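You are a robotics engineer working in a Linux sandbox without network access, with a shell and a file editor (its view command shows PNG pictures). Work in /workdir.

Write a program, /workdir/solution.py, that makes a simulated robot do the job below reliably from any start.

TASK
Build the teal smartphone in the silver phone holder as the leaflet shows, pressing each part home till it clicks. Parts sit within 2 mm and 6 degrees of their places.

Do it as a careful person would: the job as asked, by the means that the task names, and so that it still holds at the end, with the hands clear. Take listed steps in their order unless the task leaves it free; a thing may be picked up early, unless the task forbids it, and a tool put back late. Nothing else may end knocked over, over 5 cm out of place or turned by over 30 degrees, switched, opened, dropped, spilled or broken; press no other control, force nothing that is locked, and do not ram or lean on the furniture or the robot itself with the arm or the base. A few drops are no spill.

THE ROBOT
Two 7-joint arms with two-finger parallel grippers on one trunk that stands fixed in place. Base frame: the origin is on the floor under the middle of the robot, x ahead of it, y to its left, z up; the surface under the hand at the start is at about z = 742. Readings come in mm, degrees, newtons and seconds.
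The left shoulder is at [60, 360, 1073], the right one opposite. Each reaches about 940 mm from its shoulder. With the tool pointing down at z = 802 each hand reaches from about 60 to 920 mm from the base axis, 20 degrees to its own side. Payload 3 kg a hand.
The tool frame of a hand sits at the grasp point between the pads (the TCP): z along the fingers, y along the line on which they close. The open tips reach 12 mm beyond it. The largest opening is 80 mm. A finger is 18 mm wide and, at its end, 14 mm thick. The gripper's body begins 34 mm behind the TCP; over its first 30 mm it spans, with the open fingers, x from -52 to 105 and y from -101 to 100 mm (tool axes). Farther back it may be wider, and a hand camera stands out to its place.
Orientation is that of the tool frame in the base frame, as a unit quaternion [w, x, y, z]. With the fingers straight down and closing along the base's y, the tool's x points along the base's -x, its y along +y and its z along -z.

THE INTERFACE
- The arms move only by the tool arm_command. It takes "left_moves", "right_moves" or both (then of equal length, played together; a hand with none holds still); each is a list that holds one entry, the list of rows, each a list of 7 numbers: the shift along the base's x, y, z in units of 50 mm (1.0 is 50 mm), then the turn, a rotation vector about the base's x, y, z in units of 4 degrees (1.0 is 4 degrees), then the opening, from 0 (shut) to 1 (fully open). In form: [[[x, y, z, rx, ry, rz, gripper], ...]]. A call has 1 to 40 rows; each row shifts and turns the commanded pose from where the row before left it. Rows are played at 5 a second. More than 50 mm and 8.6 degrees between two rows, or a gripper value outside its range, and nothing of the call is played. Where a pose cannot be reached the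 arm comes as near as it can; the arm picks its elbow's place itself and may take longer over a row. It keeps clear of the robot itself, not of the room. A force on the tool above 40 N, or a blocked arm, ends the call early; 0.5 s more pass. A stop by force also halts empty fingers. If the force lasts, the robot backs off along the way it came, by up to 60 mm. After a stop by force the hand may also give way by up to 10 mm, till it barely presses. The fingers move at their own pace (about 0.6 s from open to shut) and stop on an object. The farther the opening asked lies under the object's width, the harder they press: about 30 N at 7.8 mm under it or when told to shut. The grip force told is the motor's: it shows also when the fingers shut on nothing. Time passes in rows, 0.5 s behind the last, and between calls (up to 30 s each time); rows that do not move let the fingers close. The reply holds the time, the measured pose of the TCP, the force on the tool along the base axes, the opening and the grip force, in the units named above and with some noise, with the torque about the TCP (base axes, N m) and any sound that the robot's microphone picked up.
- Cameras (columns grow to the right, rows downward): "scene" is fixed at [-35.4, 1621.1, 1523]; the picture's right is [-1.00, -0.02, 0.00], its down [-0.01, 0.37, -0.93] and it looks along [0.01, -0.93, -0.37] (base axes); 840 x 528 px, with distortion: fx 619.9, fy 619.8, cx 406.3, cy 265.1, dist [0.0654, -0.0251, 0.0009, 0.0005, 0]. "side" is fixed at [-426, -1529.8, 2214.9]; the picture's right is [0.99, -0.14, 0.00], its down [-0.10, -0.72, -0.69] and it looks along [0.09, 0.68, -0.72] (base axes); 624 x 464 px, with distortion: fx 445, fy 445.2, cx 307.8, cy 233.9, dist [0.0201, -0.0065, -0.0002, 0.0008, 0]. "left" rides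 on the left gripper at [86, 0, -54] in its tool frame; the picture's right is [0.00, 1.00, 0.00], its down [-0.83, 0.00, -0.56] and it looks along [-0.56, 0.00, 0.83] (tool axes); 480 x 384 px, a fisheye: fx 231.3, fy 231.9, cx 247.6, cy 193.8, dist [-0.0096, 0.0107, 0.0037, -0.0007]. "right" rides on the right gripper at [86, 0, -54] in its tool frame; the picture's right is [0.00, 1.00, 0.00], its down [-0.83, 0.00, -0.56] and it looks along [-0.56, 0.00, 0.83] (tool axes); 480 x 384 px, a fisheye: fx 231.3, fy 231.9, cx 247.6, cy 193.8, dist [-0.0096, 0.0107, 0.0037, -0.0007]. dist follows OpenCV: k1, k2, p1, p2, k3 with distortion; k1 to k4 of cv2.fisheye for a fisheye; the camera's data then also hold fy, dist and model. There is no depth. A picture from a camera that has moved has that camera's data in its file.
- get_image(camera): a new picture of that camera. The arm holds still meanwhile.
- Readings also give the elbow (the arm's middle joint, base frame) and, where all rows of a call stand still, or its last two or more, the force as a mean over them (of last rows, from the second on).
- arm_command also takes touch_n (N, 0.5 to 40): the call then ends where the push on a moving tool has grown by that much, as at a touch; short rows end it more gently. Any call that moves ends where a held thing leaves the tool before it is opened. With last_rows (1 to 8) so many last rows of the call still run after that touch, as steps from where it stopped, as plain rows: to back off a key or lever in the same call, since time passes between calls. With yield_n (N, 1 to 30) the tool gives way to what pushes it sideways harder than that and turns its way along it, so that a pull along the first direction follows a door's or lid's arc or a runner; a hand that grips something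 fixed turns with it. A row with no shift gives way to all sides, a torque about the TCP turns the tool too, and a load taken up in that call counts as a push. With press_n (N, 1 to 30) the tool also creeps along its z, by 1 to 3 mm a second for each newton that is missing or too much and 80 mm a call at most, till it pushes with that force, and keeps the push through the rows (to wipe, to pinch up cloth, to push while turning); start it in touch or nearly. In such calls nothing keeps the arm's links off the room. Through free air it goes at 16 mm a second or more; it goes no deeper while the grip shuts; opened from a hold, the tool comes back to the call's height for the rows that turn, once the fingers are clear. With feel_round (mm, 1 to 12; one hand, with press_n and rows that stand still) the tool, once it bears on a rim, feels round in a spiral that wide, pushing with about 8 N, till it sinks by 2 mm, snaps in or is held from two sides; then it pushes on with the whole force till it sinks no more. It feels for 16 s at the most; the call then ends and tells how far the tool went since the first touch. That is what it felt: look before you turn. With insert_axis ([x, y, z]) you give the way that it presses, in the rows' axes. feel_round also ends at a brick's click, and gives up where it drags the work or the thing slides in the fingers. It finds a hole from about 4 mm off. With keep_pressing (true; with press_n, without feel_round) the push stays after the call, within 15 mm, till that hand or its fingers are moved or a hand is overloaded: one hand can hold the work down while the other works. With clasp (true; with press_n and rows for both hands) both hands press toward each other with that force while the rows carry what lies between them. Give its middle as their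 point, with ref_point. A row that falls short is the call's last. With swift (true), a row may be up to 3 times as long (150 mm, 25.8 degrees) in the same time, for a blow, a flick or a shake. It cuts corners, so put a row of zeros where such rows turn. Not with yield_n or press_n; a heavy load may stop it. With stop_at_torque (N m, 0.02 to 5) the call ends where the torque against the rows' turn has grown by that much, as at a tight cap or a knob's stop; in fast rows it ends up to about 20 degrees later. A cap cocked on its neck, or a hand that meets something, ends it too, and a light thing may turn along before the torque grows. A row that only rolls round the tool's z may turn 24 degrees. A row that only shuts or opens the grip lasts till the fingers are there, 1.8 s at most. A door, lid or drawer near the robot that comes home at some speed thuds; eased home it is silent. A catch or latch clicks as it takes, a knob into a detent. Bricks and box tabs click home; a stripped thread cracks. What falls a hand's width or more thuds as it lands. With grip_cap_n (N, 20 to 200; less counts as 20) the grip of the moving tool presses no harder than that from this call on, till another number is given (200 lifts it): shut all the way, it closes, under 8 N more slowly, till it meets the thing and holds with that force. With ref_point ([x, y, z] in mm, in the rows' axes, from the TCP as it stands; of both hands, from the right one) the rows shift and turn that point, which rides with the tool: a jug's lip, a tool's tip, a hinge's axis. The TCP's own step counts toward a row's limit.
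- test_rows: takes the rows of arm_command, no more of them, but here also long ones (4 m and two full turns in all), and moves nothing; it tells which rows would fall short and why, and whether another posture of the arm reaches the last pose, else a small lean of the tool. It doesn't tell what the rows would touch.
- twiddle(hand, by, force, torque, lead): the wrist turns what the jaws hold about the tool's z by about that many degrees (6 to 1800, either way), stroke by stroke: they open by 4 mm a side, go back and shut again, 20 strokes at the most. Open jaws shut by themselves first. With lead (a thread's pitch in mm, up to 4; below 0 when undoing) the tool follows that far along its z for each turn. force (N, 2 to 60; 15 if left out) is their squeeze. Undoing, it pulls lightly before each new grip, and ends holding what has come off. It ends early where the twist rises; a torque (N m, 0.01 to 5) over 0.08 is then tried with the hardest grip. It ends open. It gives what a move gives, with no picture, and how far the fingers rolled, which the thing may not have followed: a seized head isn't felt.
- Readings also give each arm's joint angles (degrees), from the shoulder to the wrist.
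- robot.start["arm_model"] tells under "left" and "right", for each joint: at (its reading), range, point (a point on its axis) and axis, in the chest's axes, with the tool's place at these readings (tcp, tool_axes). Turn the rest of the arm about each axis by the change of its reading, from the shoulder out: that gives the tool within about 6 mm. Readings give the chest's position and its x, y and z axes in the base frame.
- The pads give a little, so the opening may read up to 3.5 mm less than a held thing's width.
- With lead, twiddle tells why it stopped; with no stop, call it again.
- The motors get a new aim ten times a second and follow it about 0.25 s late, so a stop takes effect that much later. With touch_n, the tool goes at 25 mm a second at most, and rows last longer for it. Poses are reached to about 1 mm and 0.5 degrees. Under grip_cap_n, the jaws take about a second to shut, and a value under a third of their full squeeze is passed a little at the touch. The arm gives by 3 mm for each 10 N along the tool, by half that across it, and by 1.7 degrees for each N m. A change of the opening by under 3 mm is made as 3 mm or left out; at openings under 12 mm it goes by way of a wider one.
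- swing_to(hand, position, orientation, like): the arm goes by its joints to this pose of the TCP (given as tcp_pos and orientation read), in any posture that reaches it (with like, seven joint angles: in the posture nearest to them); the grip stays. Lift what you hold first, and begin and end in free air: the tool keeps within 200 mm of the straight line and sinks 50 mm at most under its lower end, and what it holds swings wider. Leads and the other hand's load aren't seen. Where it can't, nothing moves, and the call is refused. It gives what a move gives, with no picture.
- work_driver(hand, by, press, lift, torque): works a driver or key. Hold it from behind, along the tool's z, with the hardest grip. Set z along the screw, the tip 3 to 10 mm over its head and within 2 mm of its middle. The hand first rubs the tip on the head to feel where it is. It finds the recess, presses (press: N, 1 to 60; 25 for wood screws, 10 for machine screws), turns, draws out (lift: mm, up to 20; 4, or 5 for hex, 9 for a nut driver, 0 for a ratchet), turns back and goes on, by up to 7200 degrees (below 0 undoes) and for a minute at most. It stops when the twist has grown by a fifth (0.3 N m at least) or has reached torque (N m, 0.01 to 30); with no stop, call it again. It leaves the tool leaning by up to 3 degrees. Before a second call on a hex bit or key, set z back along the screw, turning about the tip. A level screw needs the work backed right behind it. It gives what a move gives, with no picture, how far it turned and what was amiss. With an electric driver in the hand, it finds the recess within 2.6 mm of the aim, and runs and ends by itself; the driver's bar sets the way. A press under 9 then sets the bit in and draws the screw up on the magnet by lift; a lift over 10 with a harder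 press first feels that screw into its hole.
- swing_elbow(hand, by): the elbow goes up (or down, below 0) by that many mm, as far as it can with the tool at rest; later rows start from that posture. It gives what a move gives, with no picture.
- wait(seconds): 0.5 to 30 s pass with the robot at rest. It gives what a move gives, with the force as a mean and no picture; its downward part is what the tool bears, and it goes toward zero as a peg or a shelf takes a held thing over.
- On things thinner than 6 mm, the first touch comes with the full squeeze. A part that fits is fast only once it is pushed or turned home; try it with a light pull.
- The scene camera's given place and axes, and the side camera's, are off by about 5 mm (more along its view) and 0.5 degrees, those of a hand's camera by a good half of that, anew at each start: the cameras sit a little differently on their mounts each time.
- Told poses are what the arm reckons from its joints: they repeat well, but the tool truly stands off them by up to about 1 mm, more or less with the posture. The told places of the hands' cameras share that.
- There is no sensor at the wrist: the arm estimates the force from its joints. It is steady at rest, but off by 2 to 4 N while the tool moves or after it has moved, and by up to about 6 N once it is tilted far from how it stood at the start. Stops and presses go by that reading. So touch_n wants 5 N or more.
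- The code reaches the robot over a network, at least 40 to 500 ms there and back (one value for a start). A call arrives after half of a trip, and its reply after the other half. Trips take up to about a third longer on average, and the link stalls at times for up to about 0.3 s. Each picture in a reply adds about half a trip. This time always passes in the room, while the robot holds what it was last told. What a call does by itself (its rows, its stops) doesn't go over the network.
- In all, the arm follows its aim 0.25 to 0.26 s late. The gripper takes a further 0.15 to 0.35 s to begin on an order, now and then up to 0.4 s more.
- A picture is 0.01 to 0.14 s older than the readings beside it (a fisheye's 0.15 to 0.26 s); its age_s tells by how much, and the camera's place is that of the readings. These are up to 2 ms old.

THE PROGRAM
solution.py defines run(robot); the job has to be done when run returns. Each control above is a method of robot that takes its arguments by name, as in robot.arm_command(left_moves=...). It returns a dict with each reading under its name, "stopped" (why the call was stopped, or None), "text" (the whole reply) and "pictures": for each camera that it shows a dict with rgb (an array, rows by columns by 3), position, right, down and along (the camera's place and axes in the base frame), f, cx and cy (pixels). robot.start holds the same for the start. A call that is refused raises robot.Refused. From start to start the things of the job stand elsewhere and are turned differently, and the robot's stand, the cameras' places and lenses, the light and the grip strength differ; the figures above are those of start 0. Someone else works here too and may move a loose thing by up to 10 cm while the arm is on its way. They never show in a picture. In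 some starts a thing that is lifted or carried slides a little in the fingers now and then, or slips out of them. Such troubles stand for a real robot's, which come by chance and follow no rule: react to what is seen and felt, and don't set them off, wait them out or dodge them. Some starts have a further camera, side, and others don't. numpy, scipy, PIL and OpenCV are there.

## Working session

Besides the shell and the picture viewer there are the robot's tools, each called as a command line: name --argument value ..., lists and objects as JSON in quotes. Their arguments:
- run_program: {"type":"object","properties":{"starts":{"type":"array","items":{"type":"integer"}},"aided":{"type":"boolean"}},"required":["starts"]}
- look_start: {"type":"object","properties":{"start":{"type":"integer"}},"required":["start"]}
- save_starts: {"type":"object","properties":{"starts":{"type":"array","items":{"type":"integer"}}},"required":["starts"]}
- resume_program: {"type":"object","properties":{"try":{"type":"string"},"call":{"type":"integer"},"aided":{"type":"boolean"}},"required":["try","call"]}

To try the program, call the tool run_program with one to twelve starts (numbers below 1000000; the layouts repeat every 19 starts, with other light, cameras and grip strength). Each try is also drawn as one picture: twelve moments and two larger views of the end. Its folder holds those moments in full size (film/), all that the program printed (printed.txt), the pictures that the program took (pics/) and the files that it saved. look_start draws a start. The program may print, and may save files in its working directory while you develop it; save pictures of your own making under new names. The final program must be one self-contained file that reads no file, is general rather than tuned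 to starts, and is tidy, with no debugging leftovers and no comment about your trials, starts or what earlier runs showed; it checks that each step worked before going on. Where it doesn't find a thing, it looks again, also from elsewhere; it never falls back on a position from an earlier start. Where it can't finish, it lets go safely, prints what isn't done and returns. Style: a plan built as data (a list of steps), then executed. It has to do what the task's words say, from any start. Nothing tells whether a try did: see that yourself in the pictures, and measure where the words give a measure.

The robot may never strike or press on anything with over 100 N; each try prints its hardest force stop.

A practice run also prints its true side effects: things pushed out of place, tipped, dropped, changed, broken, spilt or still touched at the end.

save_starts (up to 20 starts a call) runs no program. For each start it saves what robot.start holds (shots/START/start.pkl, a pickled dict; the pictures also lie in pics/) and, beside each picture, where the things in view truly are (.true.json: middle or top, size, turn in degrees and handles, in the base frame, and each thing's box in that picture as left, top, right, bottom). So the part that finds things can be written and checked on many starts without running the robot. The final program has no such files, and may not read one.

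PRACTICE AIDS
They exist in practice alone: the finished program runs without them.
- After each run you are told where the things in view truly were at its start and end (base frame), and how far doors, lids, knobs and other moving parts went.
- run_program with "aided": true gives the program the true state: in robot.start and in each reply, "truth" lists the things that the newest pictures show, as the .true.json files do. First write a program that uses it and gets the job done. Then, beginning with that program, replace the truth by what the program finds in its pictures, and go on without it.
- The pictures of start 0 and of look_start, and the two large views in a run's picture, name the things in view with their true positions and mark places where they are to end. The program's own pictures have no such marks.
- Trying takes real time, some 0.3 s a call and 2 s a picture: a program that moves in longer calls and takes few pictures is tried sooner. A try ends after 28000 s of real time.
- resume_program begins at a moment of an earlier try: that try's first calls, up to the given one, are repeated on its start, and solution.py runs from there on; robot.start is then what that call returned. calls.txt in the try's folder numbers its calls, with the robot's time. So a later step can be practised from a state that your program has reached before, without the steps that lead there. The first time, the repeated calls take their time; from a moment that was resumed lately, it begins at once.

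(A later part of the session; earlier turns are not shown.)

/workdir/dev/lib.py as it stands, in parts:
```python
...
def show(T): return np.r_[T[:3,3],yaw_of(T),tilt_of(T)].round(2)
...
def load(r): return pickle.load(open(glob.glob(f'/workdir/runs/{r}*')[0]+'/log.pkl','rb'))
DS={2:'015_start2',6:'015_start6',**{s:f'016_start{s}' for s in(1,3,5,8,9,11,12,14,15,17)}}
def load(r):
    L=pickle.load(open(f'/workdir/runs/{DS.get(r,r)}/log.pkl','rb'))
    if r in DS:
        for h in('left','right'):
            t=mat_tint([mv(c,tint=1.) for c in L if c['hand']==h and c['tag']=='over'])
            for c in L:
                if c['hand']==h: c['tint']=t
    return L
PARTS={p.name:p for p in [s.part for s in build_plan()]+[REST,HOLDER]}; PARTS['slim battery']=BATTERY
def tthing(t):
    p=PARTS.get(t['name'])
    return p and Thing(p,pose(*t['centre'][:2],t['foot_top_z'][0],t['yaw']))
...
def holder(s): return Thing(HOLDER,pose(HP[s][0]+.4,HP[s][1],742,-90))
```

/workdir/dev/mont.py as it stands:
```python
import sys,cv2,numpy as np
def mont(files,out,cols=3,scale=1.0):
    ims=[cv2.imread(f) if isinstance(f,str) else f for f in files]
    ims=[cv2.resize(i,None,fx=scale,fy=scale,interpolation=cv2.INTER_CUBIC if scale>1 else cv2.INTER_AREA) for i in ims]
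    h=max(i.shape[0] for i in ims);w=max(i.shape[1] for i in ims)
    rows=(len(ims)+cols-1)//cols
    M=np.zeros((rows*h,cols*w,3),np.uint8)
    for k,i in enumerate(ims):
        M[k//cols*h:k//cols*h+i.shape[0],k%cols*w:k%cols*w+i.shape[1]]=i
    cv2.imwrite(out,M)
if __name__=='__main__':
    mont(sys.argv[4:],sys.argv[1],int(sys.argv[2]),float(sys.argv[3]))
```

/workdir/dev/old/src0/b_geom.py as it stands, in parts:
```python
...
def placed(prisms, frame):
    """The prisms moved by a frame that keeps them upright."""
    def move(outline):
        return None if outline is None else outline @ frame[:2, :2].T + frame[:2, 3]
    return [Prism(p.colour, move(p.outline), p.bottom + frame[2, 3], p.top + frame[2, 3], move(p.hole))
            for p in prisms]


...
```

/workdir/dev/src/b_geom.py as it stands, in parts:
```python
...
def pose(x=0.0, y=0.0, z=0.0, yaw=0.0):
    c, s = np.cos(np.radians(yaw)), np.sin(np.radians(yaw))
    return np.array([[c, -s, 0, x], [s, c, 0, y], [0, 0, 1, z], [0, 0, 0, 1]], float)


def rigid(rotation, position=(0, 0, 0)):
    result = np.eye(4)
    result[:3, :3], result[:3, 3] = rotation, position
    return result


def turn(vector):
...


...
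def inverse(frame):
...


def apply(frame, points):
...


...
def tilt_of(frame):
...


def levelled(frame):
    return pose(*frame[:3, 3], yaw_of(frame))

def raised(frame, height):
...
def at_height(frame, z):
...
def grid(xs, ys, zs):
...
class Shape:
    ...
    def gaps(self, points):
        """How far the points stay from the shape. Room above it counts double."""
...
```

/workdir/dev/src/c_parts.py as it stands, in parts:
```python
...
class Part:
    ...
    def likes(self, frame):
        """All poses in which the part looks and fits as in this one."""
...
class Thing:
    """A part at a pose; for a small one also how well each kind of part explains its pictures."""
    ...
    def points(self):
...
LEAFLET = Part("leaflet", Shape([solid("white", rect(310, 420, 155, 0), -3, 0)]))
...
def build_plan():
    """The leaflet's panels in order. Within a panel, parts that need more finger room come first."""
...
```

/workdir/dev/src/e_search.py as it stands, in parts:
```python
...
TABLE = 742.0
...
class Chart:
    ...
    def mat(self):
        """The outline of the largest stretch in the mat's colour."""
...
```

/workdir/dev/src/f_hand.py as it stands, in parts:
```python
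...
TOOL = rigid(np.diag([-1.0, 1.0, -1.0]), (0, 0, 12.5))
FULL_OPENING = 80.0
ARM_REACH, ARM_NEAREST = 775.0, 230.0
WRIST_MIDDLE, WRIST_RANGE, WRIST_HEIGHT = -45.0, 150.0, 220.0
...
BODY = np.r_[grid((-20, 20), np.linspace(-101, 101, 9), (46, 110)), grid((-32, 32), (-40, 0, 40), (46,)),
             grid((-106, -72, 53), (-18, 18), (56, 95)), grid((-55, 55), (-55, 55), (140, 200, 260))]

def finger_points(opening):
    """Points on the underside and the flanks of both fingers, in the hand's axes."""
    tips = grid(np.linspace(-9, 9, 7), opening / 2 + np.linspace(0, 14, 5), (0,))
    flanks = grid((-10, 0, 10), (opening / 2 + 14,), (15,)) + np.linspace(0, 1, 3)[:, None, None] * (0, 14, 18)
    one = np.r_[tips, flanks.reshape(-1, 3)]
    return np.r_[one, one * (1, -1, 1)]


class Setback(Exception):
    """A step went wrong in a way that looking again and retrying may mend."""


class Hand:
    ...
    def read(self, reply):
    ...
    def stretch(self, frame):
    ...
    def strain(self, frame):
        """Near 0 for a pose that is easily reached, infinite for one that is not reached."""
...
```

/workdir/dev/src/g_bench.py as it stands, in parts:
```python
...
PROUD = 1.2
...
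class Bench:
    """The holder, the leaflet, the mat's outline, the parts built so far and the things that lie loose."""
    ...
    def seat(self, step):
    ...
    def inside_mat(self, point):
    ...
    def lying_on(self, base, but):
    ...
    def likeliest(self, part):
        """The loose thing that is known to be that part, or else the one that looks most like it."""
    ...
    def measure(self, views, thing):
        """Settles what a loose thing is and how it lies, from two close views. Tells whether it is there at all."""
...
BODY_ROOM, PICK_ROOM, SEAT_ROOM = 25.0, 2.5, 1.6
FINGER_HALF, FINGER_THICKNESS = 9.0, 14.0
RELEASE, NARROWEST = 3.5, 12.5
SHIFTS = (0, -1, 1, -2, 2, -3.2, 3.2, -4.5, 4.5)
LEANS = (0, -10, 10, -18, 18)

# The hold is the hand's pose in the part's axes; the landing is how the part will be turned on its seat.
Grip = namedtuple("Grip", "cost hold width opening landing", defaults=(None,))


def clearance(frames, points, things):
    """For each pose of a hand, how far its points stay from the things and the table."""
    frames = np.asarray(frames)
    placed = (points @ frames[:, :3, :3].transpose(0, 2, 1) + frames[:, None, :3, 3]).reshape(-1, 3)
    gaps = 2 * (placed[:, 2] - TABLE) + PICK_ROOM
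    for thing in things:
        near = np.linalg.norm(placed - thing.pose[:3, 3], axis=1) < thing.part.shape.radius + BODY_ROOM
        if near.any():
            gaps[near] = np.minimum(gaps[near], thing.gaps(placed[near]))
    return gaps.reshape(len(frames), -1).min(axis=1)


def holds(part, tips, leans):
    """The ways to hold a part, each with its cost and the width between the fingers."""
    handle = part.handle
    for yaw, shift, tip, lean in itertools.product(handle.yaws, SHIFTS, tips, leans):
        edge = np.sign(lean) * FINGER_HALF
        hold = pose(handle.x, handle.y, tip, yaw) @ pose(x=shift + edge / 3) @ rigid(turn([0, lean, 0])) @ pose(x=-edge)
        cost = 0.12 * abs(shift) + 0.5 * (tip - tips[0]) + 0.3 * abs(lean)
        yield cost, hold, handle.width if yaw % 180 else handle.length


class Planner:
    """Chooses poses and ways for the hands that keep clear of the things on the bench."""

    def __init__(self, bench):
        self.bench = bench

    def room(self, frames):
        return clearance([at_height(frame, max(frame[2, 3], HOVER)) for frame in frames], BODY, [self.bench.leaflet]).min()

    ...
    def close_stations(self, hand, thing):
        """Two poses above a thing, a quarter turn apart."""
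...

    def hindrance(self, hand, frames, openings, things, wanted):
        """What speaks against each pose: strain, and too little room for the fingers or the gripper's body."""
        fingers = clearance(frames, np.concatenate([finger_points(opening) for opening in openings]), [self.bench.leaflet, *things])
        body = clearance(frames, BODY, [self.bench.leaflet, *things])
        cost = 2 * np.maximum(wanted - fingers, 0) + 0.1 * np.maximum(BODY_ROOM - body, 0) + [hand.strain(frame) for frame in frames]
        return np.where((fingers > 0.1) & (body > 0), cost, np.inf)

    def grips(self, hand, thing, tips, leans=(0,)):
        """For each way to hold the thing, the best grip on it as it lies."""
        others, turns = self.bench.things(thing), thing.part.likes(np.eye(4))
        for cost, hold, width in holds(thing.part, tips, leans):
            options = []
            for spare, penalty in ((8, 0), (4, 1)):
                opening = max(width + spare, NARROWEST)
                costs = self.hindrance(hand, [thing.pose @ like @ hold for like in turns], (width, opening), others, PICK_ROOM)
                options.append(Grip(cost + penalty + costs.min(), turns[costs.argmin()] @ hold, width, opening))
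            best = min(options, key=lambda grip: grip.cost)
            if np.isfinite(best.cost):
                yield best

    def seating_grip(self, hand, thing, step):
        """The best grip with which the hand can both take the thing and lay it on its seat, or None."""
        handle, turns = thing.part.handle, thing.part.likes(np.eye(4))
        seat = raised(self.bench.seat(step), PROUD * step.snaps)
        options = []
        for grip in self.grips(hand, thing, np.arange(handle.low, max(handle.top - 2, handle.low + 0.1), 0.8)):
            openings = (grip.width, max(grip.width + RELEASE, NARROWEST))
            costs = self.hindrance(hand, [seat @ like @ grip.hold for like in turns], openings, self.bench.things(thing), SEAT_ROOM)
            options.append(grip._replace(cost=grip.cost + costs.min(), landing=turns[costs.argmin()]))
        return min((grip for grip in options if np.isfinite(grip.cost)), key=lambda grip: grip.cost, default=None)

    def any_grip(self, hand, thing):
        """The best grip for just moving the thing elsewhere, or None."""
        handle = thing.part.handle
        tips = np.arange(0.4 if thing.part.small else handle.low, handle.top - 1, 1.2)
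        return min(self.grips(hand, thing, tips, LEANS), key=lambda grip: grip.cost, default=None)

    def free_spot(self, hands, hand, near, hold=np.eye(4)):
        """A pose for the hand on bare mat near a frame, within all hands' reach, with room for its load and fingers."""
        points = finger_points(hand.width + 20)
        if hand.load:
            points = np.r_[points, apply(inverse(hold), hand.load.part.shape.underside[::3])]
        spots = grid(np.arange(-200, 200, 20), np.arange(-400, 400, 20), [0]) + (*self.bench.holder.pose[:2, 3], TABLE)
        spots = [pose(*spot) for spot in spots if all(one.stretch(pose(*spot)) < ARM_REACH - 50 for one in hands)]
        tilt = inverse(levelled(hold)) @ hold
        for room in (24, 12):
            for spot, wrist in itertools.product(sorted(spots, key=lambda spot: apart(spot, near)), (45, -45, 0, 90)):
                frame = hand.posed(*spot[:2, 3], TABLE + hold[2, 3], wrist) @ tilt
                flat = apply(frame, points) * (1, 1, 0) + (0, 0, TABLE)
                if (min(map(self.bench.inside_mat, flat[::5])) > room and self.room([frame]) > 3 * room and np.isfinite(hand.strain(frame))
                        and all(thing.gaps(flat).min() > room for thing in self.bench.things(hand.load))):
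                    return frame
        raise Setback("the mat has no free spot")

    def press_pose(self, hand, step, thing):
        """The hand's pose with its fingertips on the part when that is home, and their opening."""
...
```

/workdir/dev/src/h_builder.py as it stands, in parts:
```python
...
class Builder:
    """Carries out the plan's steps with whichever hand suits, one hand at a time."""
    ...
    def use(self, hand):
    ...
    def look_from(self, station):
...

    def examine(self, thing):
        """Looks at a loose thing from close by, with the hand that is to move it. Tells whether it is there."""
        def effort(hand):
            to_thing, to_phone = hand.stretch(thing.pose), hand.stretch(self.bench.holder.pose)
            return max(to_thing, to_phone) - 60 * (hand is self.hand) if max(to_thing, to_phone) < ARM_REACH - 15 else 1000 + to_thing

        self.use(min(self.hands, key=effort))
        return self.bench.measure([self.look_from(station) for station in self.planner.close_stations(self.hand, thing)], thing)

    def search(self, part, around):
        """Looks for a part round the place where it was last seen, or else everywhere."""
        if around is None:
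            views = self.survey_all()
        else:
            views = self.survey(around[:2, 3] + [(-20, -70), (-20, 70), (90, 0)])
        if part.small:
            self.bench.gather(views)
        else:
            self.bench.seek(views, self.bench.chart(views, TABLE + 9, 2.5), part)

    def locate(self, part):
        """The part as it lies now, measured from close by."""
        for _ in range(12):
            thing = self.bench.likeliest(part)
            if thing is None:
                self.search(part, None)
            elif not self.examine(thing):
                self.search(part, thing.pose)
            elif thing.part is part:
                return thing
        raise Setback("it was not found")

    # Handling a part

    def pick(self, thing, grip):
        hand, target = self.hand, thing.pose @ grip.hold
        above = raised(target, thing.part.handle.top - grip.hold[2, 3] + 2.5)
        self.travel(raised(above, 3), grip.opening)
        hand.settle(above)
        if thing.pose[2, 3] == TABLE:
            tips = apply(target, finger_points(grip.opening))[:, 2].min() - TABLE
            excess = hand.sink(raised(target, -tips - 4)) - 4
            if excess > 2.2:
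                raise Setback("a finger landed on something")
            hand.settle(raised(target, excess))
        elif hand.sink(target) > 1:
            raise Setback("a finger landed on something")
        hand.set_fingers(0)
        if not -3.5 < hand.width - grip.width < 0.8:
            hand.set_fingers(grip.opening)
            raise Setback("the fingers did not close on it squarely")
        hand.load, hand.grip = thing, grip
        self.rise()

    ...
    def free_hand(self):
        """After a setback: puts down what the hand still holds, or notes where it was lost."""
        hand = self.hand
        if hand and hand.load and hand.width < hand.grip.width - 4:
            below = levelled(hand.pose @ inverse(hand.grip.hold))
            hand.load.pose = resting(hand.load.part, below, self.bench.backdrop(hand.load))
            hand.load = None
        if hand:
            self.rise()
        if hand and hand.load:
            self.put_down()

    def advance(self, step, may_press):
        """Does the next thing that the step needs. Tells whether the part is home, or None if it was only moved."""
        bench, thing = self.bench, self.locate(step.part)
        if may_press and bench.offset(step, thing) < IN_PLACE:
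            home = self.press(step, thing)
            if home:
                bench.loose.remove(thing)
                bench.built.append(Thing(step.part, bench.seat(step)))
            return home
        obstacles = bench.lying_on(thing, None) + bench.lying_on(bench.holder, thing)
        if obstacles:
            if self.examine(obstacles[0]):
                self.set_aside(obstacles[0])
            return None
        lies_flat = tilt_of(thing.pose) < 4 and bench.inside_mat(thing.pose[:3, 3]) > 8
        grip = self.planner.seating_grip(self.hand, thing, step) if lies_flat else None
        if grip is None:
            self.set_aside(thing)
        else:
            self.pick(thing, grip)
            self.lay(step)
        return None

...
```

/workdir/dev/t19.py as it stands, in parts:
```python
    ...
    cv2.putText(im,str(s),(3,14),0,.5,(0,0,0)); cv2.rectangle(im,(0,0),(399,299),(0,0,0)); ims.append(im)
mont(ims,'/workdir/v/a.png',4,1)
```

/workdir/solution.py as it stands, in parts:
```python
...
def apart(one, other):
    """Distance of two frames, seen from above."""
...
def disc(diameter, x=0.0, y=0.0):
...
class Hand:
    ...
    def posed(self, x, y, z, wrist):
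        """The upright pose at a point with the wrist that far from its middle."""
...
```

```bash
cd /workdir/dev; cat > t21.py <<'E'
from lib import *
from multiprocessing import Pool
class R: pass
def job(s):
    L=load(s); A=L[0]['all']; K,LF,mat=pickle.load(open(f'/tmp/known{s}.pkl','rb')); K=[Thing(PARTS[n],p) for n,p in K]
    r=R(); r.start=L[0]['start']; B=Builder(r); b=Bench(K[0],Thing(LEAFLET,LF)); b.mat=mat; b.loose=K[1:]+[t for t in map(tthing,A.values()) if t and t.part.small]
    for t in b.loose:
        if t.part.small: t.pose=at_height(t.pose,TABLE)
    P=Planner(b); out=[str(s)]; cur=None; t0=time.time()
    def hand_for(thing):
        def effort(hand):
            a,c=hand.stretch(thing.pose),hand.stretch(b.holder.pose)
            return max(a,c)-60*(hand is cur) if max(a,c)<ARM_REACH-15 else 1000+a
        return min(B.hands,key=effort)
    def aside(h,t):
        g=P.any_grip(h,t)
        if g is None: out.append('   NOGRIP '+t.part.name); return False
        h.load=t; h.width=g.width; sp=P.free_spot(B.hands,h,t.pose,g.hold); h.load=None; o=t.pose; t.pose=sp@inverse(g.hold)
        out.append('   aside %s %s c%.1f hold %s %s>%s'%(t.part.name,h.name,g.cost,show(g.hold),show(o).round(),show(t.pose).round())); t.pose=at_height(levelled(t.pose),TABLE); return True
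    for st in build_plan():
        for k in range(4):
            t=b.likeliest(st.part); cur=h=hand_for(t); ob=b.lying_on(t,None)+b.lying_on(b.holder,t)
            if ob: aside(hand_for(ob[0]),ob[0]); continue
            g=P.seating_grip(h,t,st) if tilt_of(t.pose)<4 and b.inside_mat(t.pose[:3,3])>8 else None
            if g is None:
                if not aside(h,t): break
                continue
            try: pp,o=P.press_pose(h,st,t); pp=show(inverse(b.seat(st))@pp)[[0,1,3]]
            except Setback: pp='NOPRESS'
            if s==V or g.cost>3 or type(pp) is str: out.append('  %s %s c%.1f hold %s w%.0f/%.0f press %s'%(st.part.name,h.name,g.cost,show(g.landing@g.hold)[:4],g.width,g.opening,pp))
            break
        b.loose.remove(t); b.built.append(Thing(st.part,b.seat(st)))
    return '\n'.join(out)+' %.0fs'%(time.time()-t0)
V=3
with Pool(2) as p: print('\n'.join(p.map(job,DS)))
E
time python t21.py
```

```text
2
   aside main board left c0.7 hold [  0.5 -10.    3.2  90.    0. ] [737.  29. 753. -87.   0.]>[ 590.  137.  742. -113.    0.]
   aside earpiece right c0.0 hold [  0.    0.    0.4 180.    0. ] [493.   2. 742. -83.   0.]>[540. -60. 742. 167.   0.]
   NOGRIP radio shield
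   aside headphone port right c0.0 hold [ 0.   0.   0.4 90.   0. ] [ 604. -598.  742.  -41.    0.]>[ 540. -180.  742.  -69.    0.]
   aside battery left c0.4 hold [ 0.   0.   1.8 90.   0. ] [732. 120. 753. -87.   0.]>[580. 140. 742. 157.   0.]
   aside lens cap right c0.0 hold [ 0.   0.   0.4 15.   0. ] [ 481. -423.  742.   23.    0.]>[ 540. -180.  742.    6.    0.] 13s
6
   aside charging board right c0.4 hold [ 0.  -1.2  3.1 90.   0. ] [ 545. -136.  750.  -27.    1.]>[561.   1. 742.  -9.   0.]
   aside radio shield right c0.1 hold [ 0.   0.   0.4 90.   0. ] [ 683. -348.  742. -112.    0.]>[580. -80. 742. -17.   0.] 10s
1
   aside processor shield right c0.1 hold [  0.    0.    0.4 -90.    0. ] [ 654. -124.  742.  102.    0.]>[ 490.  -10.  742. -141.    0.]
   aside headphone port right c0.0 hold [  0.    0.    0.4 -90.    0. ] [ 627. -248.  742.  112.    0.]>[ 430. -250.  742.  107.    0.] 12s
3
  phone frame right c0.1 hold [ 0.   0.   1.3 90. ] w60/68 press [ 0.  0. 90.]
  charging board right c0.0 hold [  0.   -4.4   3.1 180. ] w12/20 press [  0.   -4.4 180. ]
  main board left c0.3 hold [  0.5 -10.    3.2  90. ] w10/18 press [  0.5 -10.    0. ]
  earpiece right c0.7 hold [ 0.   0.   2.1 90. ] w15/23 press [ -0.   -19.25 180.  ]
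  radio shield right c0.1 hold [  1.   -0.    1.3 180. ] w14/22 press [  1.5   0.  180. ]
   NOGRIP processor shield
  wide camera right c0.1 hold [ 0.   0.   1.3 90. ] w11/19 press [  0.   0. 180.]
  main camera right c1.6 hold [ -3.2   0.    3.7 180. ] w13/21 press [  0.   0. 180.]
  zoom camera right c1.6 hold [  3.2  -0.    3.7 180. ] w14/22 press [  0.   0. 180.]
  loudspeaker right c4.1 hold [-0.  -2.   3.7 90. ] w17/25 press [  0.   0. 180.]
  vibration unit right c1.0 hold [  4.5  -0.    1.3 180. ] w14/22 press [  0.   0. 180.]
  headphone port right c0.9 hold [  4.5  -0.    1.3 180. ] w13/21 press [  0.   0. 180.]
  battery left c0.6 hold [ 0.   0.   1.8 90. ] w52/60 press [0. 0. 0.]
  back cover left c0.2 hold [  0.  -4.   3. -90.] w60/68 press [ 0. -4. 90.]
  lens cap right c0.0 hold [  0.    0.    1.3 165. ] w12/20 press [  0.   0. 180.]
  lens cap right c0.2 hold [ -1.    0.    1.3 180. ] w12/20 press [ -1.5   0.  180. ]
  lens cap right c0.2 hold [  1.   -0.    1.3 180. ] w12/20 press [  1.5   0.  180. ]
  fingerprint reader right c0.1 hold [  0.    0.    1.3 135. ] w15/23 press [  0.   0. 180.] 9s
5
   aside charging board right c0.4 hold [ 0.  -1.2  3.1 90.   0. ] [393. -52. 745. -32.   3.]>[410.  21. 742.   2.   0.]
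   aside processor shield right c0.0 hold [  0.    0.    0.4 180.    0. ] [ 325. -223.  742.  -98.    0.]>[410. -80. 742. -96.   0.] 10s
8
   NOGRIP radio shield
  zoom camera right c4.2 hold [  3.2  -0.    3.7 180. ] w14/22 press [  0.   0. 180.]
   aside vibration unit right c3.6 hold [10.36  0.    1.96  0.   10.  ] [587.  31. 742.  59.   0.]>[470.  90. 742.   2.   0.] 11s
9
  main camera right c4.1 hold [  2.   -0.    4.5 180. ] w13/21 press [  0.   -1.5 180. ]
   aside headphone port right c6.2 hold [ 5.56  0.    3.18  0.   18.  ] [811. -36. 742.  17.   0.]>[623. -85. 742. 117.   0.] 9s
11
   aside earpiece left c0.1 hold [0.  0.  0.4 0.  0. ] [572.  34. 742. -74.   0.]>[ 580.   70.  742. -119.    0.]
   aside earpiece left c0.1 hold [0.  0.  0.4 0.  0. ] [ 580.   70.  742. -119.    0.]>[ 580.   70.  742. -119.    0.]
   aside earpiece left c0.1 hold [0.  0.  0.4 0.  0. ] [ 580.   70.  742. -119.    0.]>[ 580.   70.  742. -119.    0.]
   aside earpiece left c0.1 hold [0.  0.  0.4 0.  0. ] [ 580.   70.  742. -119.    0.]>[ 580.   70.  742. -119.    0.] 13s
12
   aside charging board right c0.0 hold [  0.   -4.4   3.1 -90.    0. ] [ 427.   40.  746. -113.   14.]>[540.  96. 742. 179.   0.]
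   aside processor shield right c7.8 hold [ 0.   10.36  1.96 90.   10.  ] [640. -20. 742.  34.   0.]>[570.  41. 742. -97.   0.] 10s
14
   aside charging board left c0.1 hold [  0.   -4.4   3.1 -90.    0. ] [431. -75. 747. -30.  29.]>[ 428. -226.  742.   32.    0.] 9s
15
   aside main board left c0.3 hold [  0.5 -10.    3.2   0.    0. ] [749. 182. 753. -85.   0.]>[645.  69. 742. -27.   0.]
   aside lens cap right c6.9 hold [ -2.78   4.81   3.18 120.    18.  ] [ 801.  -27.  742. -133.    0.]>[659.  15. 742. -43.   0.] 10s
17
   aside headphone port right c0.3 hold [ 0.   0.   0.4 90.   0. ] [ 742. -212.  742.  -71.    0.]>[ 530. -180.  742.   21.    0.]
   aside lens cap right c0.0 hold [   0.     0.     0.4 -165.     0. ] [ 431. -285.  742. -134.    0.]>[ 490. -220.  742. -177.    0.] 9s
real	1m7.004s
user	2m4.433s
sys	0m3.220s
```

```bash
cd /workdir/dev; cat > t22.py <<'E'
from lib import *
class R: pass
ims=[]
for s,n in((3,'processor shield'),(8,'radio shield'),(2,'radio shield'),(11,'earpiece'),(1,'processor shield'),(12,'processor shield')):
    L=load(s); A=L[0]['all']; K,LF,mat=pickle.load(open(f'/tmp/known{s}.pkl','rb')); K=[Thing(PARTS[n],p) for n,p in K]
    T=K+[t for t in map(tthing,A.values()) if t and t.part.small]; t=tthing(A[n]); lf=Thing(LEAFLET,LF)
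    lt=next(x for c in L for x in c['truth'] if x['name']=='leaflet')
    print(s,n,show(t.pose),'in leaflet foot frame',apply(inverse(levelled(LF)),t.pose[:3,3]).round(),'holder',apply(inverse(levelled(LF)),K[0].pose[:3,3]).round(),lt['size'])
    im=np.full((500,660,3),255,np.uint8); P=lambda p:np.round(np.c_[(420-p[:,1])*.62,(1030-p[:,0])*.62]).astype(np.int32)
    for x in T+[lf]: cv2.polylines(im,[cv2.convexHull(P(x.points()))],True,(0,0,255) if x.part is t.part else (255,0,0),1)
    cv2.polylines(im,[P(mat[:,0])],True,(0,160,0),1)
    for y in(-360,360): cv2.circle(im,tuple(P(np.array([[60,y]]))[0]),int(775*.62),(0,160,255),1)
    cv2.putText(im,str(s),(3,14),0,.5,(0,0,0)); ims.append(im)
mont(ims,'/workdir/v/a.png',3,1)
E
python t22.py
```

```text
3 processor shield [614. -15. 742. -99.   0.] in leaflet foot frame [-52. -48.   0.] holder [-140. -108.    0.] [420.0, 193.0, 265.0]
8 radio shield [529. -86. 742.  32.   0.] in leaflet foot frame [-224.  -61.    0.] holder [-172.   -5.    0.] [420.0, 193.0, 265.0]
2 radio shield [ 869. -409.  742.   98.    0.] in leaflet foot frame [  52. -252.    0.] holder [-120.  -10.    0.] [420.0, 193.0, 265.0]
11 earpiece [572.  34. 742. -74.   0.] in leaflet foot frame [-263.   15.    0.] holder [-152.  -45.    0.] [420.0, 193.0, 265.0]
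1 processor shield [ 654. -124.  742.  102.    0.] in leaflet foot frame [-39.   8.   0.] holder [-162.    2.    0.] [420.0, 193.0, 265.0]
12 processor shield [640. -20. 742.  34.   0.] in leaflet foot frame [-113.   65.    0.] holder [-172.    5.    0.] [420.0, 193.0, 265.0]
```

View /workdir/v/a.png

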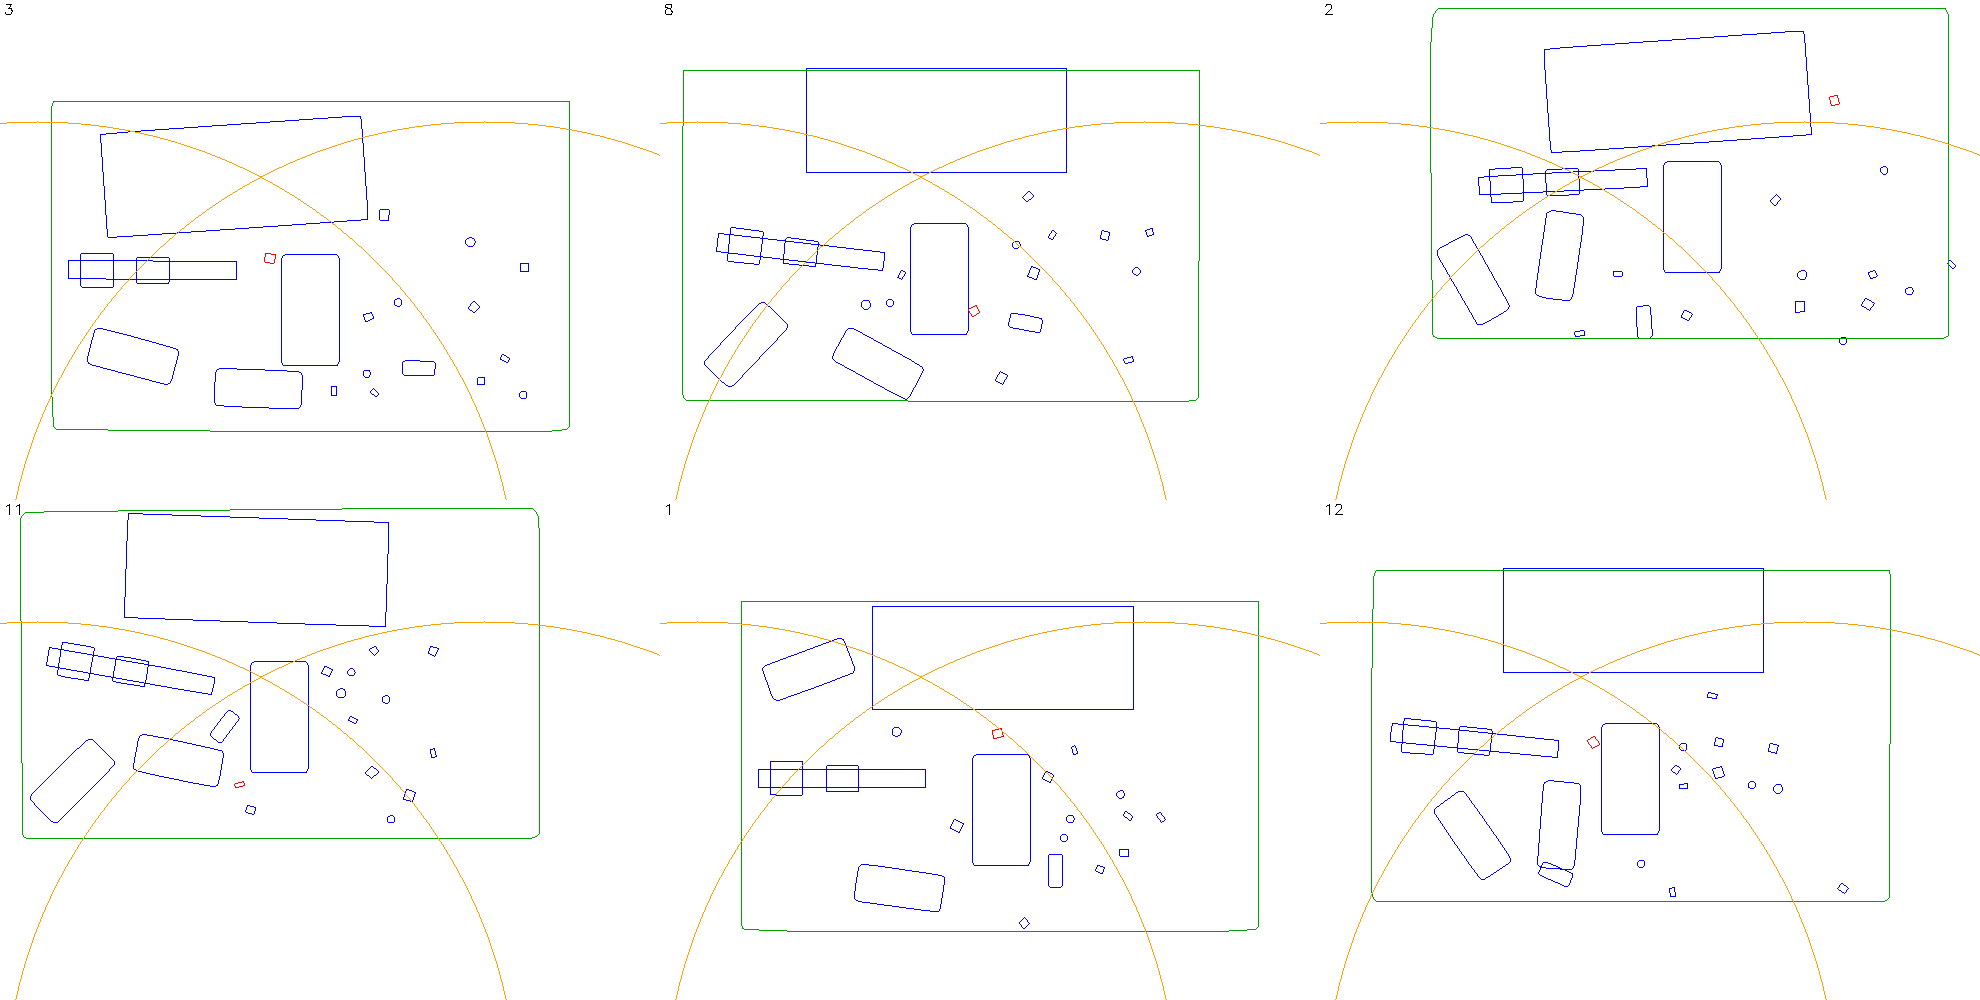

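```bash
cd /workdir/dev; cat > ed.py <<'E'
def sub(f,a,b):
    f='/workdir/dev/src/'+f if '/' not in f else f; s=open(f).read(); assert s.count(a)==1,(f,a,s.count(a)); open(f,'w').write(s.replace(a,b))
def between(f,a,z,b):
    f='/workdir/dev/src/'+f if '/' not in f else f; s=open(f).read(); i=s.index(a); j=s.index(z,i) if z else len(s); open(f,'w').write(s[:i]+b+s[j:])
E
python - <<'E'
from ed import *
between('f_hand.py','def finger_points(','class Setback','''def finger_points(opening):
    """Points on the underside and the flanks of both fingers, in the hand's axes, for one opening or many."""
    tip = grid(np.linspace(-FINGER_HALF, FINGER_HALF, 7), np.linspace(0, FINGER_THICKNESS, 5), (0,))
    flank = grid((-10, 0, 10), (FINGER_THICKNESS,), (15,)) + np.linspace(0, 1, 3)[:, None, None] * (0, 14, 18)
    one = np.r_[tip, flank.reshape(-1, 3)] + np.multiply.outer(opening, [[0, 0.5, 0]])
    return np.concatenate([one, one * (1, -1, 1)], axis=-2)


''')
sub('f_hand.py','FULL_OPENING = 80.0\n','FULL_OPENING, FINGER_HALF, FINGER_THICKNESS = 80.0, 9.0, 14.0\n')
between('g_bench.py','FINGER_HALF, FINGER_THICKNESS = 9.0','def clearance','''RELEASE, NARROWEST = 3.5, 12.5
SHIFTS = (0, -1, 1, -2, 2, -3.2, 3.2, -4.5, 4.5)

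# The hold is the hand's pose in the part's axes, the width that of the part between the fingers, and the
# play how much narrower it may get by turning between them. The landing is how it will be turned on its seat.
Grip = namedtuple("Grip", "cost hold width play opening landing", defaults=(None, None))


def cost_of(grip):
    return grip.cost if grip else np.inf


''')
between('g_bench.py','def holds(','class Planner','''def holds(part, yaws, shifts, tips, leans=(0,)):
    """The ways to hold a part. A leaning hand holds it near the fingertips' lower edge."""
    handle, grips = part.handle, []
    for yaw, shift, tip, lean in itertools.product(yaws, shifts, tips, leans):
        edge = np.sign(lean) * FINGER_HALF
        hold = pose(handle.x, handle.y, tip, yaw) @ pose(x=shift + edge / 3) @ rigid(turn([0, lean, 0])) @ pose(x=-edge)
        across = np.abs(hold[:2, 1])
        width = handle.width if part.symmetry > 4 else float(across @ (handle.width, handle.length))
        play = width - (handle.width, handle.length)[across.argmax()]
        grips.append(Grip(0.12 * abs(shift) + 0.5 * (tip - tips[0]) + 0.15 * abs(lean) + 0.5 * play, hold, width, play))
    return grips


''')
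between('g_bench.py','    def hindrance(','    def free_spot(','''    def hindrance(self, hand, frames, openings, things, wanted):
        """What speaks against each pose: strain, and too little room for the gripper's body or, at each of
        the openings, for its fingers."""
        things = [self.bench.leaflet, *things]
        fingers = np.min([clearance(frames, finger_points(opening), things) for opening in openings], axis=0)
        body = clearance(frames, BODY, things)
        cost = 2 * np.maximum(wanted - fingers, 0) + 0.1 * np.maximum(BODY_ROOM - body, 0) + [hand.strain(frame) for frame in frames]
        return np.where((fingers > 0.1) & (body > 0), cost, np.inf)

    def taking(self, hand, thing, grips):
        """The grips with the opening for taking the thing where it lies, and with the cost of that added."""
        frames, widths = thing.pose @ np.array([grip.hold for grip in grips]), np.array([grip.width for grip in grips])
        openings = np.maximum(widths + [[8], [4]], NARROWEST)
        costs = np.array([self.hindrance(hand, frames, (widths, opening), self.bench.things(thing), PICK_ROOM) + penalty
                          for penalty, opening in enumerate(openings)])
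        return [grip._replace(cost=grip.cost + cost.min(), opening=opening[cost.argmin()])
                for grip, cost, opening in zip(grips, costs.T, openings.T) if np.isfinite(cost.min())]

    def seating_grip(self, hand, thing, step):
        """The best grip with which the hand can both take the thing and lay it well on its seat, or None."""
        part, turns = thing.part, np.array(thing.part.likes(np.eye(4)))
        tips = np.arange(part.handle.low, max(part.handle.top - 2, part.handle.low + 0.1), 0.8)
        seats, grips = raised(self.bench.seat(step), PROUD * step.snaps) @ turns, []
        for grip in holds(part, part.handle.yaws, SHIFTS, tips):
            openings = grip.width, max(grip.width + RELEASE, NARROWEST)
            costs = self.hindrance(hand, seats @ grip.hold, openings, self.bench.things(thing), SEAT_ROOM)
            grips += [grip._replace(cost=grip.cost + costs.min(), hold=like @ grip.hold, landing=turns[costs.argmin()] @ inverse(like))
                      for like in turns]
        good = [grip for grip in grips if grip.cost < min(map(cost_of, grips)) + 1.5]
        return min(self.taking(hand, thing, good), key=cost_of, default=None) if good else None

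    def any_grip(self, hand, thing):
        """The best grip for just moving the thing elsewhere, or None."""
        part = thing.part
        if part.small:
            grips = holds(part, range(0, 360, 15), (0, -3, 3, -6, 6), (0.4,), (0, -8, 8, -16, 16, -24, 24))
        else:
            grips = holds(part, part.handle.yaws, (0, -3, 3), (part.handle.low,), (0, -8, 8))
        return min(self.taking(hand, thing, grips), key=cost_of, default=None)

''')
sub('g_bench.py','''        near = np.linalg.norm(placed - thing.pose[:3, 3], axis=1) < thing.part.shape.radius + BODY_ROOM
        if near.any():
            gaps[near] = np.minimum(gaps[near], thing.gaps(placed[near]))
''','''        shape, local = thing.part.shape, apply(inverse(thing.pose), placed)
        near = (np.hypot(local[:, 0], local[:, 1]) < shape.radius + BODY_ROOM) & (local[:, 2] < shape.height + BODY_ROOM)
        gaps[near] = np.minimum(gaps[near], shape.gaps(local[near]))
''')
between('h_builder.py','    def examine(','    def search(','''    def hand_for(self, thing, step):
        """The hand that can best bring the thing to the step's seat, or else the one that can best move it."""
        if step and not thing.merits.get(step.part) is None:
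            thing = Thing(step.part, thing.merits[step.part].pose)
        costs = [cost_of(self.planner.seating_grip(hand, thing, step)) - (hand is self.hand) if step else np.inf for hand in self.hands]
        if np.isinf(min(costs)):
            costs = [hand.stretch(thing.pose) for hand in self.hands]
        return self.hands[np.argmin(costs)]

    def examine(self, thing, step=None):
        """Looks at a loose thing from close by, with the hand that is to move it. Tells whether it is there."""
        self.use(self.planner.hand_for(self.hands, self.hand, thing, step))
        return self.bench.measure([self.look_from(station) for station in self.planner.close_stations(self.hand, thing)], thing)

''')
between('h_builder.py','    def hand_for(','    def search(','''    def examine(self, thing, step=None):
        """Looks at a loose thing from close by, with the hand that can best bring it to the step's seat,
        or else with the nearer one. Tells whether it is there."""
        def effort(hand):
            grip = self.planner.seating_grip(hand, thing, step) if step else None
            return cost_of(grip) - 1.5 * (hand is self.hand), hand.stretch(thing.pose)

        self.use(min(self.hands, key=effort))
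        return self.bench.measure([self.look_from(station) for station in self.planner.close_stations(self.hand, thing)], thing)

''')
between('h_builder.py','    def locate(','    # Handling','''    def locate(self, step):
        """The step's part as it lies now, measured from close by."""
        for _ in range(12):
            thing = self.bench.likeliest(step.part)
            if thing is None:
                self.search(step.part, None)
            elif not self.examine(thing, step if thing.part is step.part else None):
                self.search(step.part, thing.pose)
            elif thing.part is step.part:
                return thing
        raise Setback("it was not found")

''')
sub('h_builder.py','self.locate(step.part)','self.locate(step)')
sub('h_builder.py','if not -3.5 < hand.width - grip.width < 0.8:','if not -3.5 - grip.play < hand.width - grip.width < 0.8:')
sub('h_builder.py','hand.width < hand.grip.width - 4:','hand.width < 2:')
E
python - <<'E'
s=open('/workdir/dev/t21.py').read()
a=s.index('    def hand_for'); b=s.index('    def aside')
s=s[:a]+'''    def hand_for(thing,st=None):
        return min(B.hands,key=lambda h:(cost_of(P.seating_grip(h,thing,st) if st else None)-1.5*(h is cur),h.stretch(thing.pose)))
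'''+s[b:]
s=s.replace('cur=h=hand_for(t)','cur=h=hand_for(t,st)')
open('/workdir/dev/t21.py','w').write(s)
E
time python t21.py
```

```text
2
   aside earpiece right c0.0 hold [  0.    0.    0.4 180.    0. ] [493.   2. 742. -83.   0.]>[540. -60. 742. 167.   0.]
   aside radio shield right c9.4 hold [  3.69  -3.69   4.06 -45.    24.  ] [ 869. -409.  742.   98.    0.]>[536. -83. 742.  75.   0.]
   aside headphone port right c0.0 hold [ 0.   0.   0.4 90.   0. ] [ 604. -598.  742.  -41.    0.]>[ 540. -180.  742.  -69.    0.]
   aside battery left c0.4 hold [ 0.   0.   1.8 90.   0. ] [732. 120. 753. -87.   0.]>[580. 140. 742. 157.   0.]
   aside lens cap right c0.0 hold [ 0.   0.   0.4 15.   0. ] [ 481. -423.  742.   23.    0.]>[ 540. -180.  742.    6.    0.] 15s
6
   aside charging board right c0.4 hold [ 0.  -1.4  3.1 90.   0. ] [ 545. -136.  750.  -27.    1.]>[561.   1. 742.  -9.   0.]
   aside radio shield right c0.1 hold [ 0.   0.   0.4 90.   0. ] [ 683. -348.  742. -112.    0.]>[580. -80. 742. -17.   0.] 13s
1
   aside processor shield right c0.1 hold [  0.    0.    0.4 -90.    0. ] [ 654. -124.  742.  102.    0.]>[650. -50. 742. 118.   0.]
   aside processor shield right c1.3 hold [  0.    6.    0.4 -90.    0. ] [650. -50. 742. 118.   0.]>[656. -47. 742. 118.   0.]
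   aside processor shield right c1.7 hold [   0.     0.     0.4 -105.     0. ] [656. -47. 742. 118.   0.]>[650. -50. 742. 133.   0.]
   aside processor shield right c2.6 hold [   0.     0.     0.4 -120.     0. ] [650. -50. 742. 133.   0.]>[510.  30. 742. 116.   0.]
   aside headphone port right c0.0 hold [  0.    0.    0.4 -90.    0. ] [ 627. -248.  742.  112.    0.]>[ 430. -250.  742.  107.    0.] 16s
3
  phone frame right c0.1 hold [ 0.   0.   1.3 90. ] w60/68 press [ 0.  0. 90.]
  charging board right c0.0 hold [  0.   -4.4   3.1 180. ] w12/20 press [  0.   -4.4 180. ]
  main board right c0.9 hold [  0.5 -10.    3.2  90. ] w10/18 press [  0.5 -10.  180. ]
  earpiece right c0.7 hold [ 0.   0.   2.1 90. ] w15/23 press [ -0.   -19.25 180.  ]
  radio shield right c0.1 hold [  1.   -0.    1.3 180. ] w14/22 press [  1.5   0.  180. ]
   aside processor shield right c4.5 hold [ -5.96  10.32   1.65 120.     8.  ] [614. -15. 742. -99.   0.]>[ 519.   41.  742. -125.    0.]
  processor shield right c0.1 hold [  0.    0.    1.3 180. ] w14/22 press [  0.   0. 180.]
  wide camera right c0.1 hold [ 0.   0.   1.3 90. ] w11/19 press [  0.   0. 180.]
  main camera right c1.6 hold [ -3.2   0.    3.7 180. ] w13/21 press [  0.   0. 180.]
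  zoom camera right c1.6 hold [  3.2  -0.    3.7 180. ] w14/22 press [  0.   0. 180.]
   aside loudspeaker right c2.8 hold [  0.    3.    0.4 -90.    0. ] [ 684. -199.  742.  179.    0.]>[ 509. -177.  742. -158.    0.]
  loudspeaker right c0.0 hold [  0.    0.    1.3 180. ] w15/23 press [  0.   0. 180.]
  vibration unit right c1.0 hold [  4.5  -0.    1.3 180. ] w14/22 press [  0.   0. 180.]
  headphone port right c0.9 hold [  4.5  -0.    1.3 180. ] w13/21 press [  0.   0. 180.]
  battery left c0.6 hold [ 0.   0.   1.8 90. ] w52/60 press [0. 0. 0.]
  back cover left c0.2 hold [  0.  -4.   3. -90.] w60/68 press [ 0. -4. 90.]
  lens cap left c0.3 hold [0.  0.  1.3 0. ] w12/20 press [0. 0. 0.]
  lens cap left c1.0 hold [-1.   0.   1.3  0. ] w12/20 press [-1.5  0.   0. ]
  lens cap right c0.2 hold [  1.   -0.    1.3 180. ] w12/20 press [  1.5   0.  180. ]
  fingerprint reader right c0.1 hold [  0.    0.    1.3 135. ] w15/23 press [  0.   0. 180.] 14s
5
   aside charging board right c0.4 hold [ 0.  -1.4  3.1 90.   0. ] [393. -52. 745. -32.   3.]>[410.  21. 742.   2.   0.]
   aside processor shield right c0.0 hold [  0.    0.    0.4 180.    0. ] [ 325. -223.  742.  -98.    0.]>[410. -80. 742. -96.   0.] 15s
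8
   aside radio shield right c3.4 hold [-3.  -5.2  0.4 60.   0. ] [529. -86. 742.  32.   0.]>[ 522. -124.  742.   12.    0.]
  zoom camera right c4.2 hold [  3.2  -0.    3.7 180. ] w14/22 press [  0.   0. 180.]
   aside vibration unit left c1.1 hold [   0.     0.     0.4 -150.     0. ] [587.  31. 742.  59.   0.]>[520. 130. 742.  78.   0.] 19s
9
   aside headphone port right c3.2 hold [ 5.65  0.    2.88  0.   16.  ] [811. -36. 742.  17.   0.]>[623. -85. 742. 117.   0.] 15s
11 16s
12
   aside charging board left c0.0 hold [ 0.  -4.4  3.1 90.   0. ] [ 427.   40.  746. -113.   14.]>[ 462.  236.  742. -152.    0.]
   aside processor shield right c3.0 hold [ 1.5  2.6  0.4 60.   0. ] [640. -20. 742.  34.   0.]>[577.  60. 742. -66.   0.] 18s
14
   aside charging board right c1.2 hold [ -0.   -10.31   4.35  90.     8.  ] [431. -75. 747. -30.  29.]>[ 427. -220.  742.   19.    0.] 17s
15
   aside main board left c0.3 hold [  0.5 -10.    3.2   0.    0. ] [749. 182. 753. -85.   0.]>[645.  69. 742. -27.   0.]
   aside lens cap right c3.8 hold [ -2.83   4.89   2.88 120.    16.  ] [ 801.  -27.  742. -133.    0.]>[659.  14. 742. -43.   0.] 17s
17
   aside headphone port right c0.3 hold [ 0.   0.   0.4 90.   0. ] [ 742. -212.  742.  -71.    0.]>[ 530. -180.  742.   21.    0.]
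   aside lens cap right c0.0 hold [   0.     0.     0.4 -165.     0. ] [ 431. -285.  742. -134.    0.]>[ 490. -220.  742. -177.    0.] 17s
real	1m37.038s
user	3m10.326s
sys	0m1.642s
```

```bash
cd /workdir/dev; python - <<'E'
from ed import *
between('g_bench.py','    def free_spot(','    def press_pose(','''    def free_spot(self, hands, hand, near, hold=np.eye(4)):
        """A pose for the hand on bare mat near a frame, where any hand can grip its load again from any side."""
        points = np.r_[finger_points(hand.width + 20), np.c_[disc(50), np.zeros(20)]]
        if hand.load:
            points = np.r_[points, apply(inverse(hold), hand.load.part.shape.underside[::3])]
        spots = grid(np.arange(-200, 200, 20), np.arange(-400, 400, 20), [0]) + (*self.bench.holder.pose[:2, 3], TABLE)
        spots = [pose(*spot) for spot in spots if all(one.stretch(pose(*spot)) < ARM_REACH - 50 for one in hands)]
        spots = [spot for spot in spots if self.room([spot @ pose(yaw=yaw) for yaw in range(0, 360, 45)]) > BODY_ROOM]
        lean = inverse(levelled(hold)) @ hold
        for room in (20, 8):
            for spot, wrist in itertools.product(sorted(spots, key=lambda spot: apart(spot, near)), (45, -45, 0, 90)):
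                frame = hand.posed(*spot[:2, 3], TABLE + hold[2, 3], wrist) @ lean
                flat = apply(frame, points) * (1, 1, 0) + (0, 0, TABLE)
                if (min(map(self.bench.inside_mat, flat[::5])) > room and np.isfinite(hand.strain(frame))
                        and all(thing.gaps(flat).min() > room for thing in self.bench.things(hand.load))):
                    return frame
        raise Setback("the mat has no free spot")

''')
E
cat > mk.sh <<'E'
cd /workdir/dev; cat src/*.py ${1:-tail_log.py} > ../solution.py; cd ..; python -c "import solution"
E
sh mk.sh
```

```text
(no output)
```

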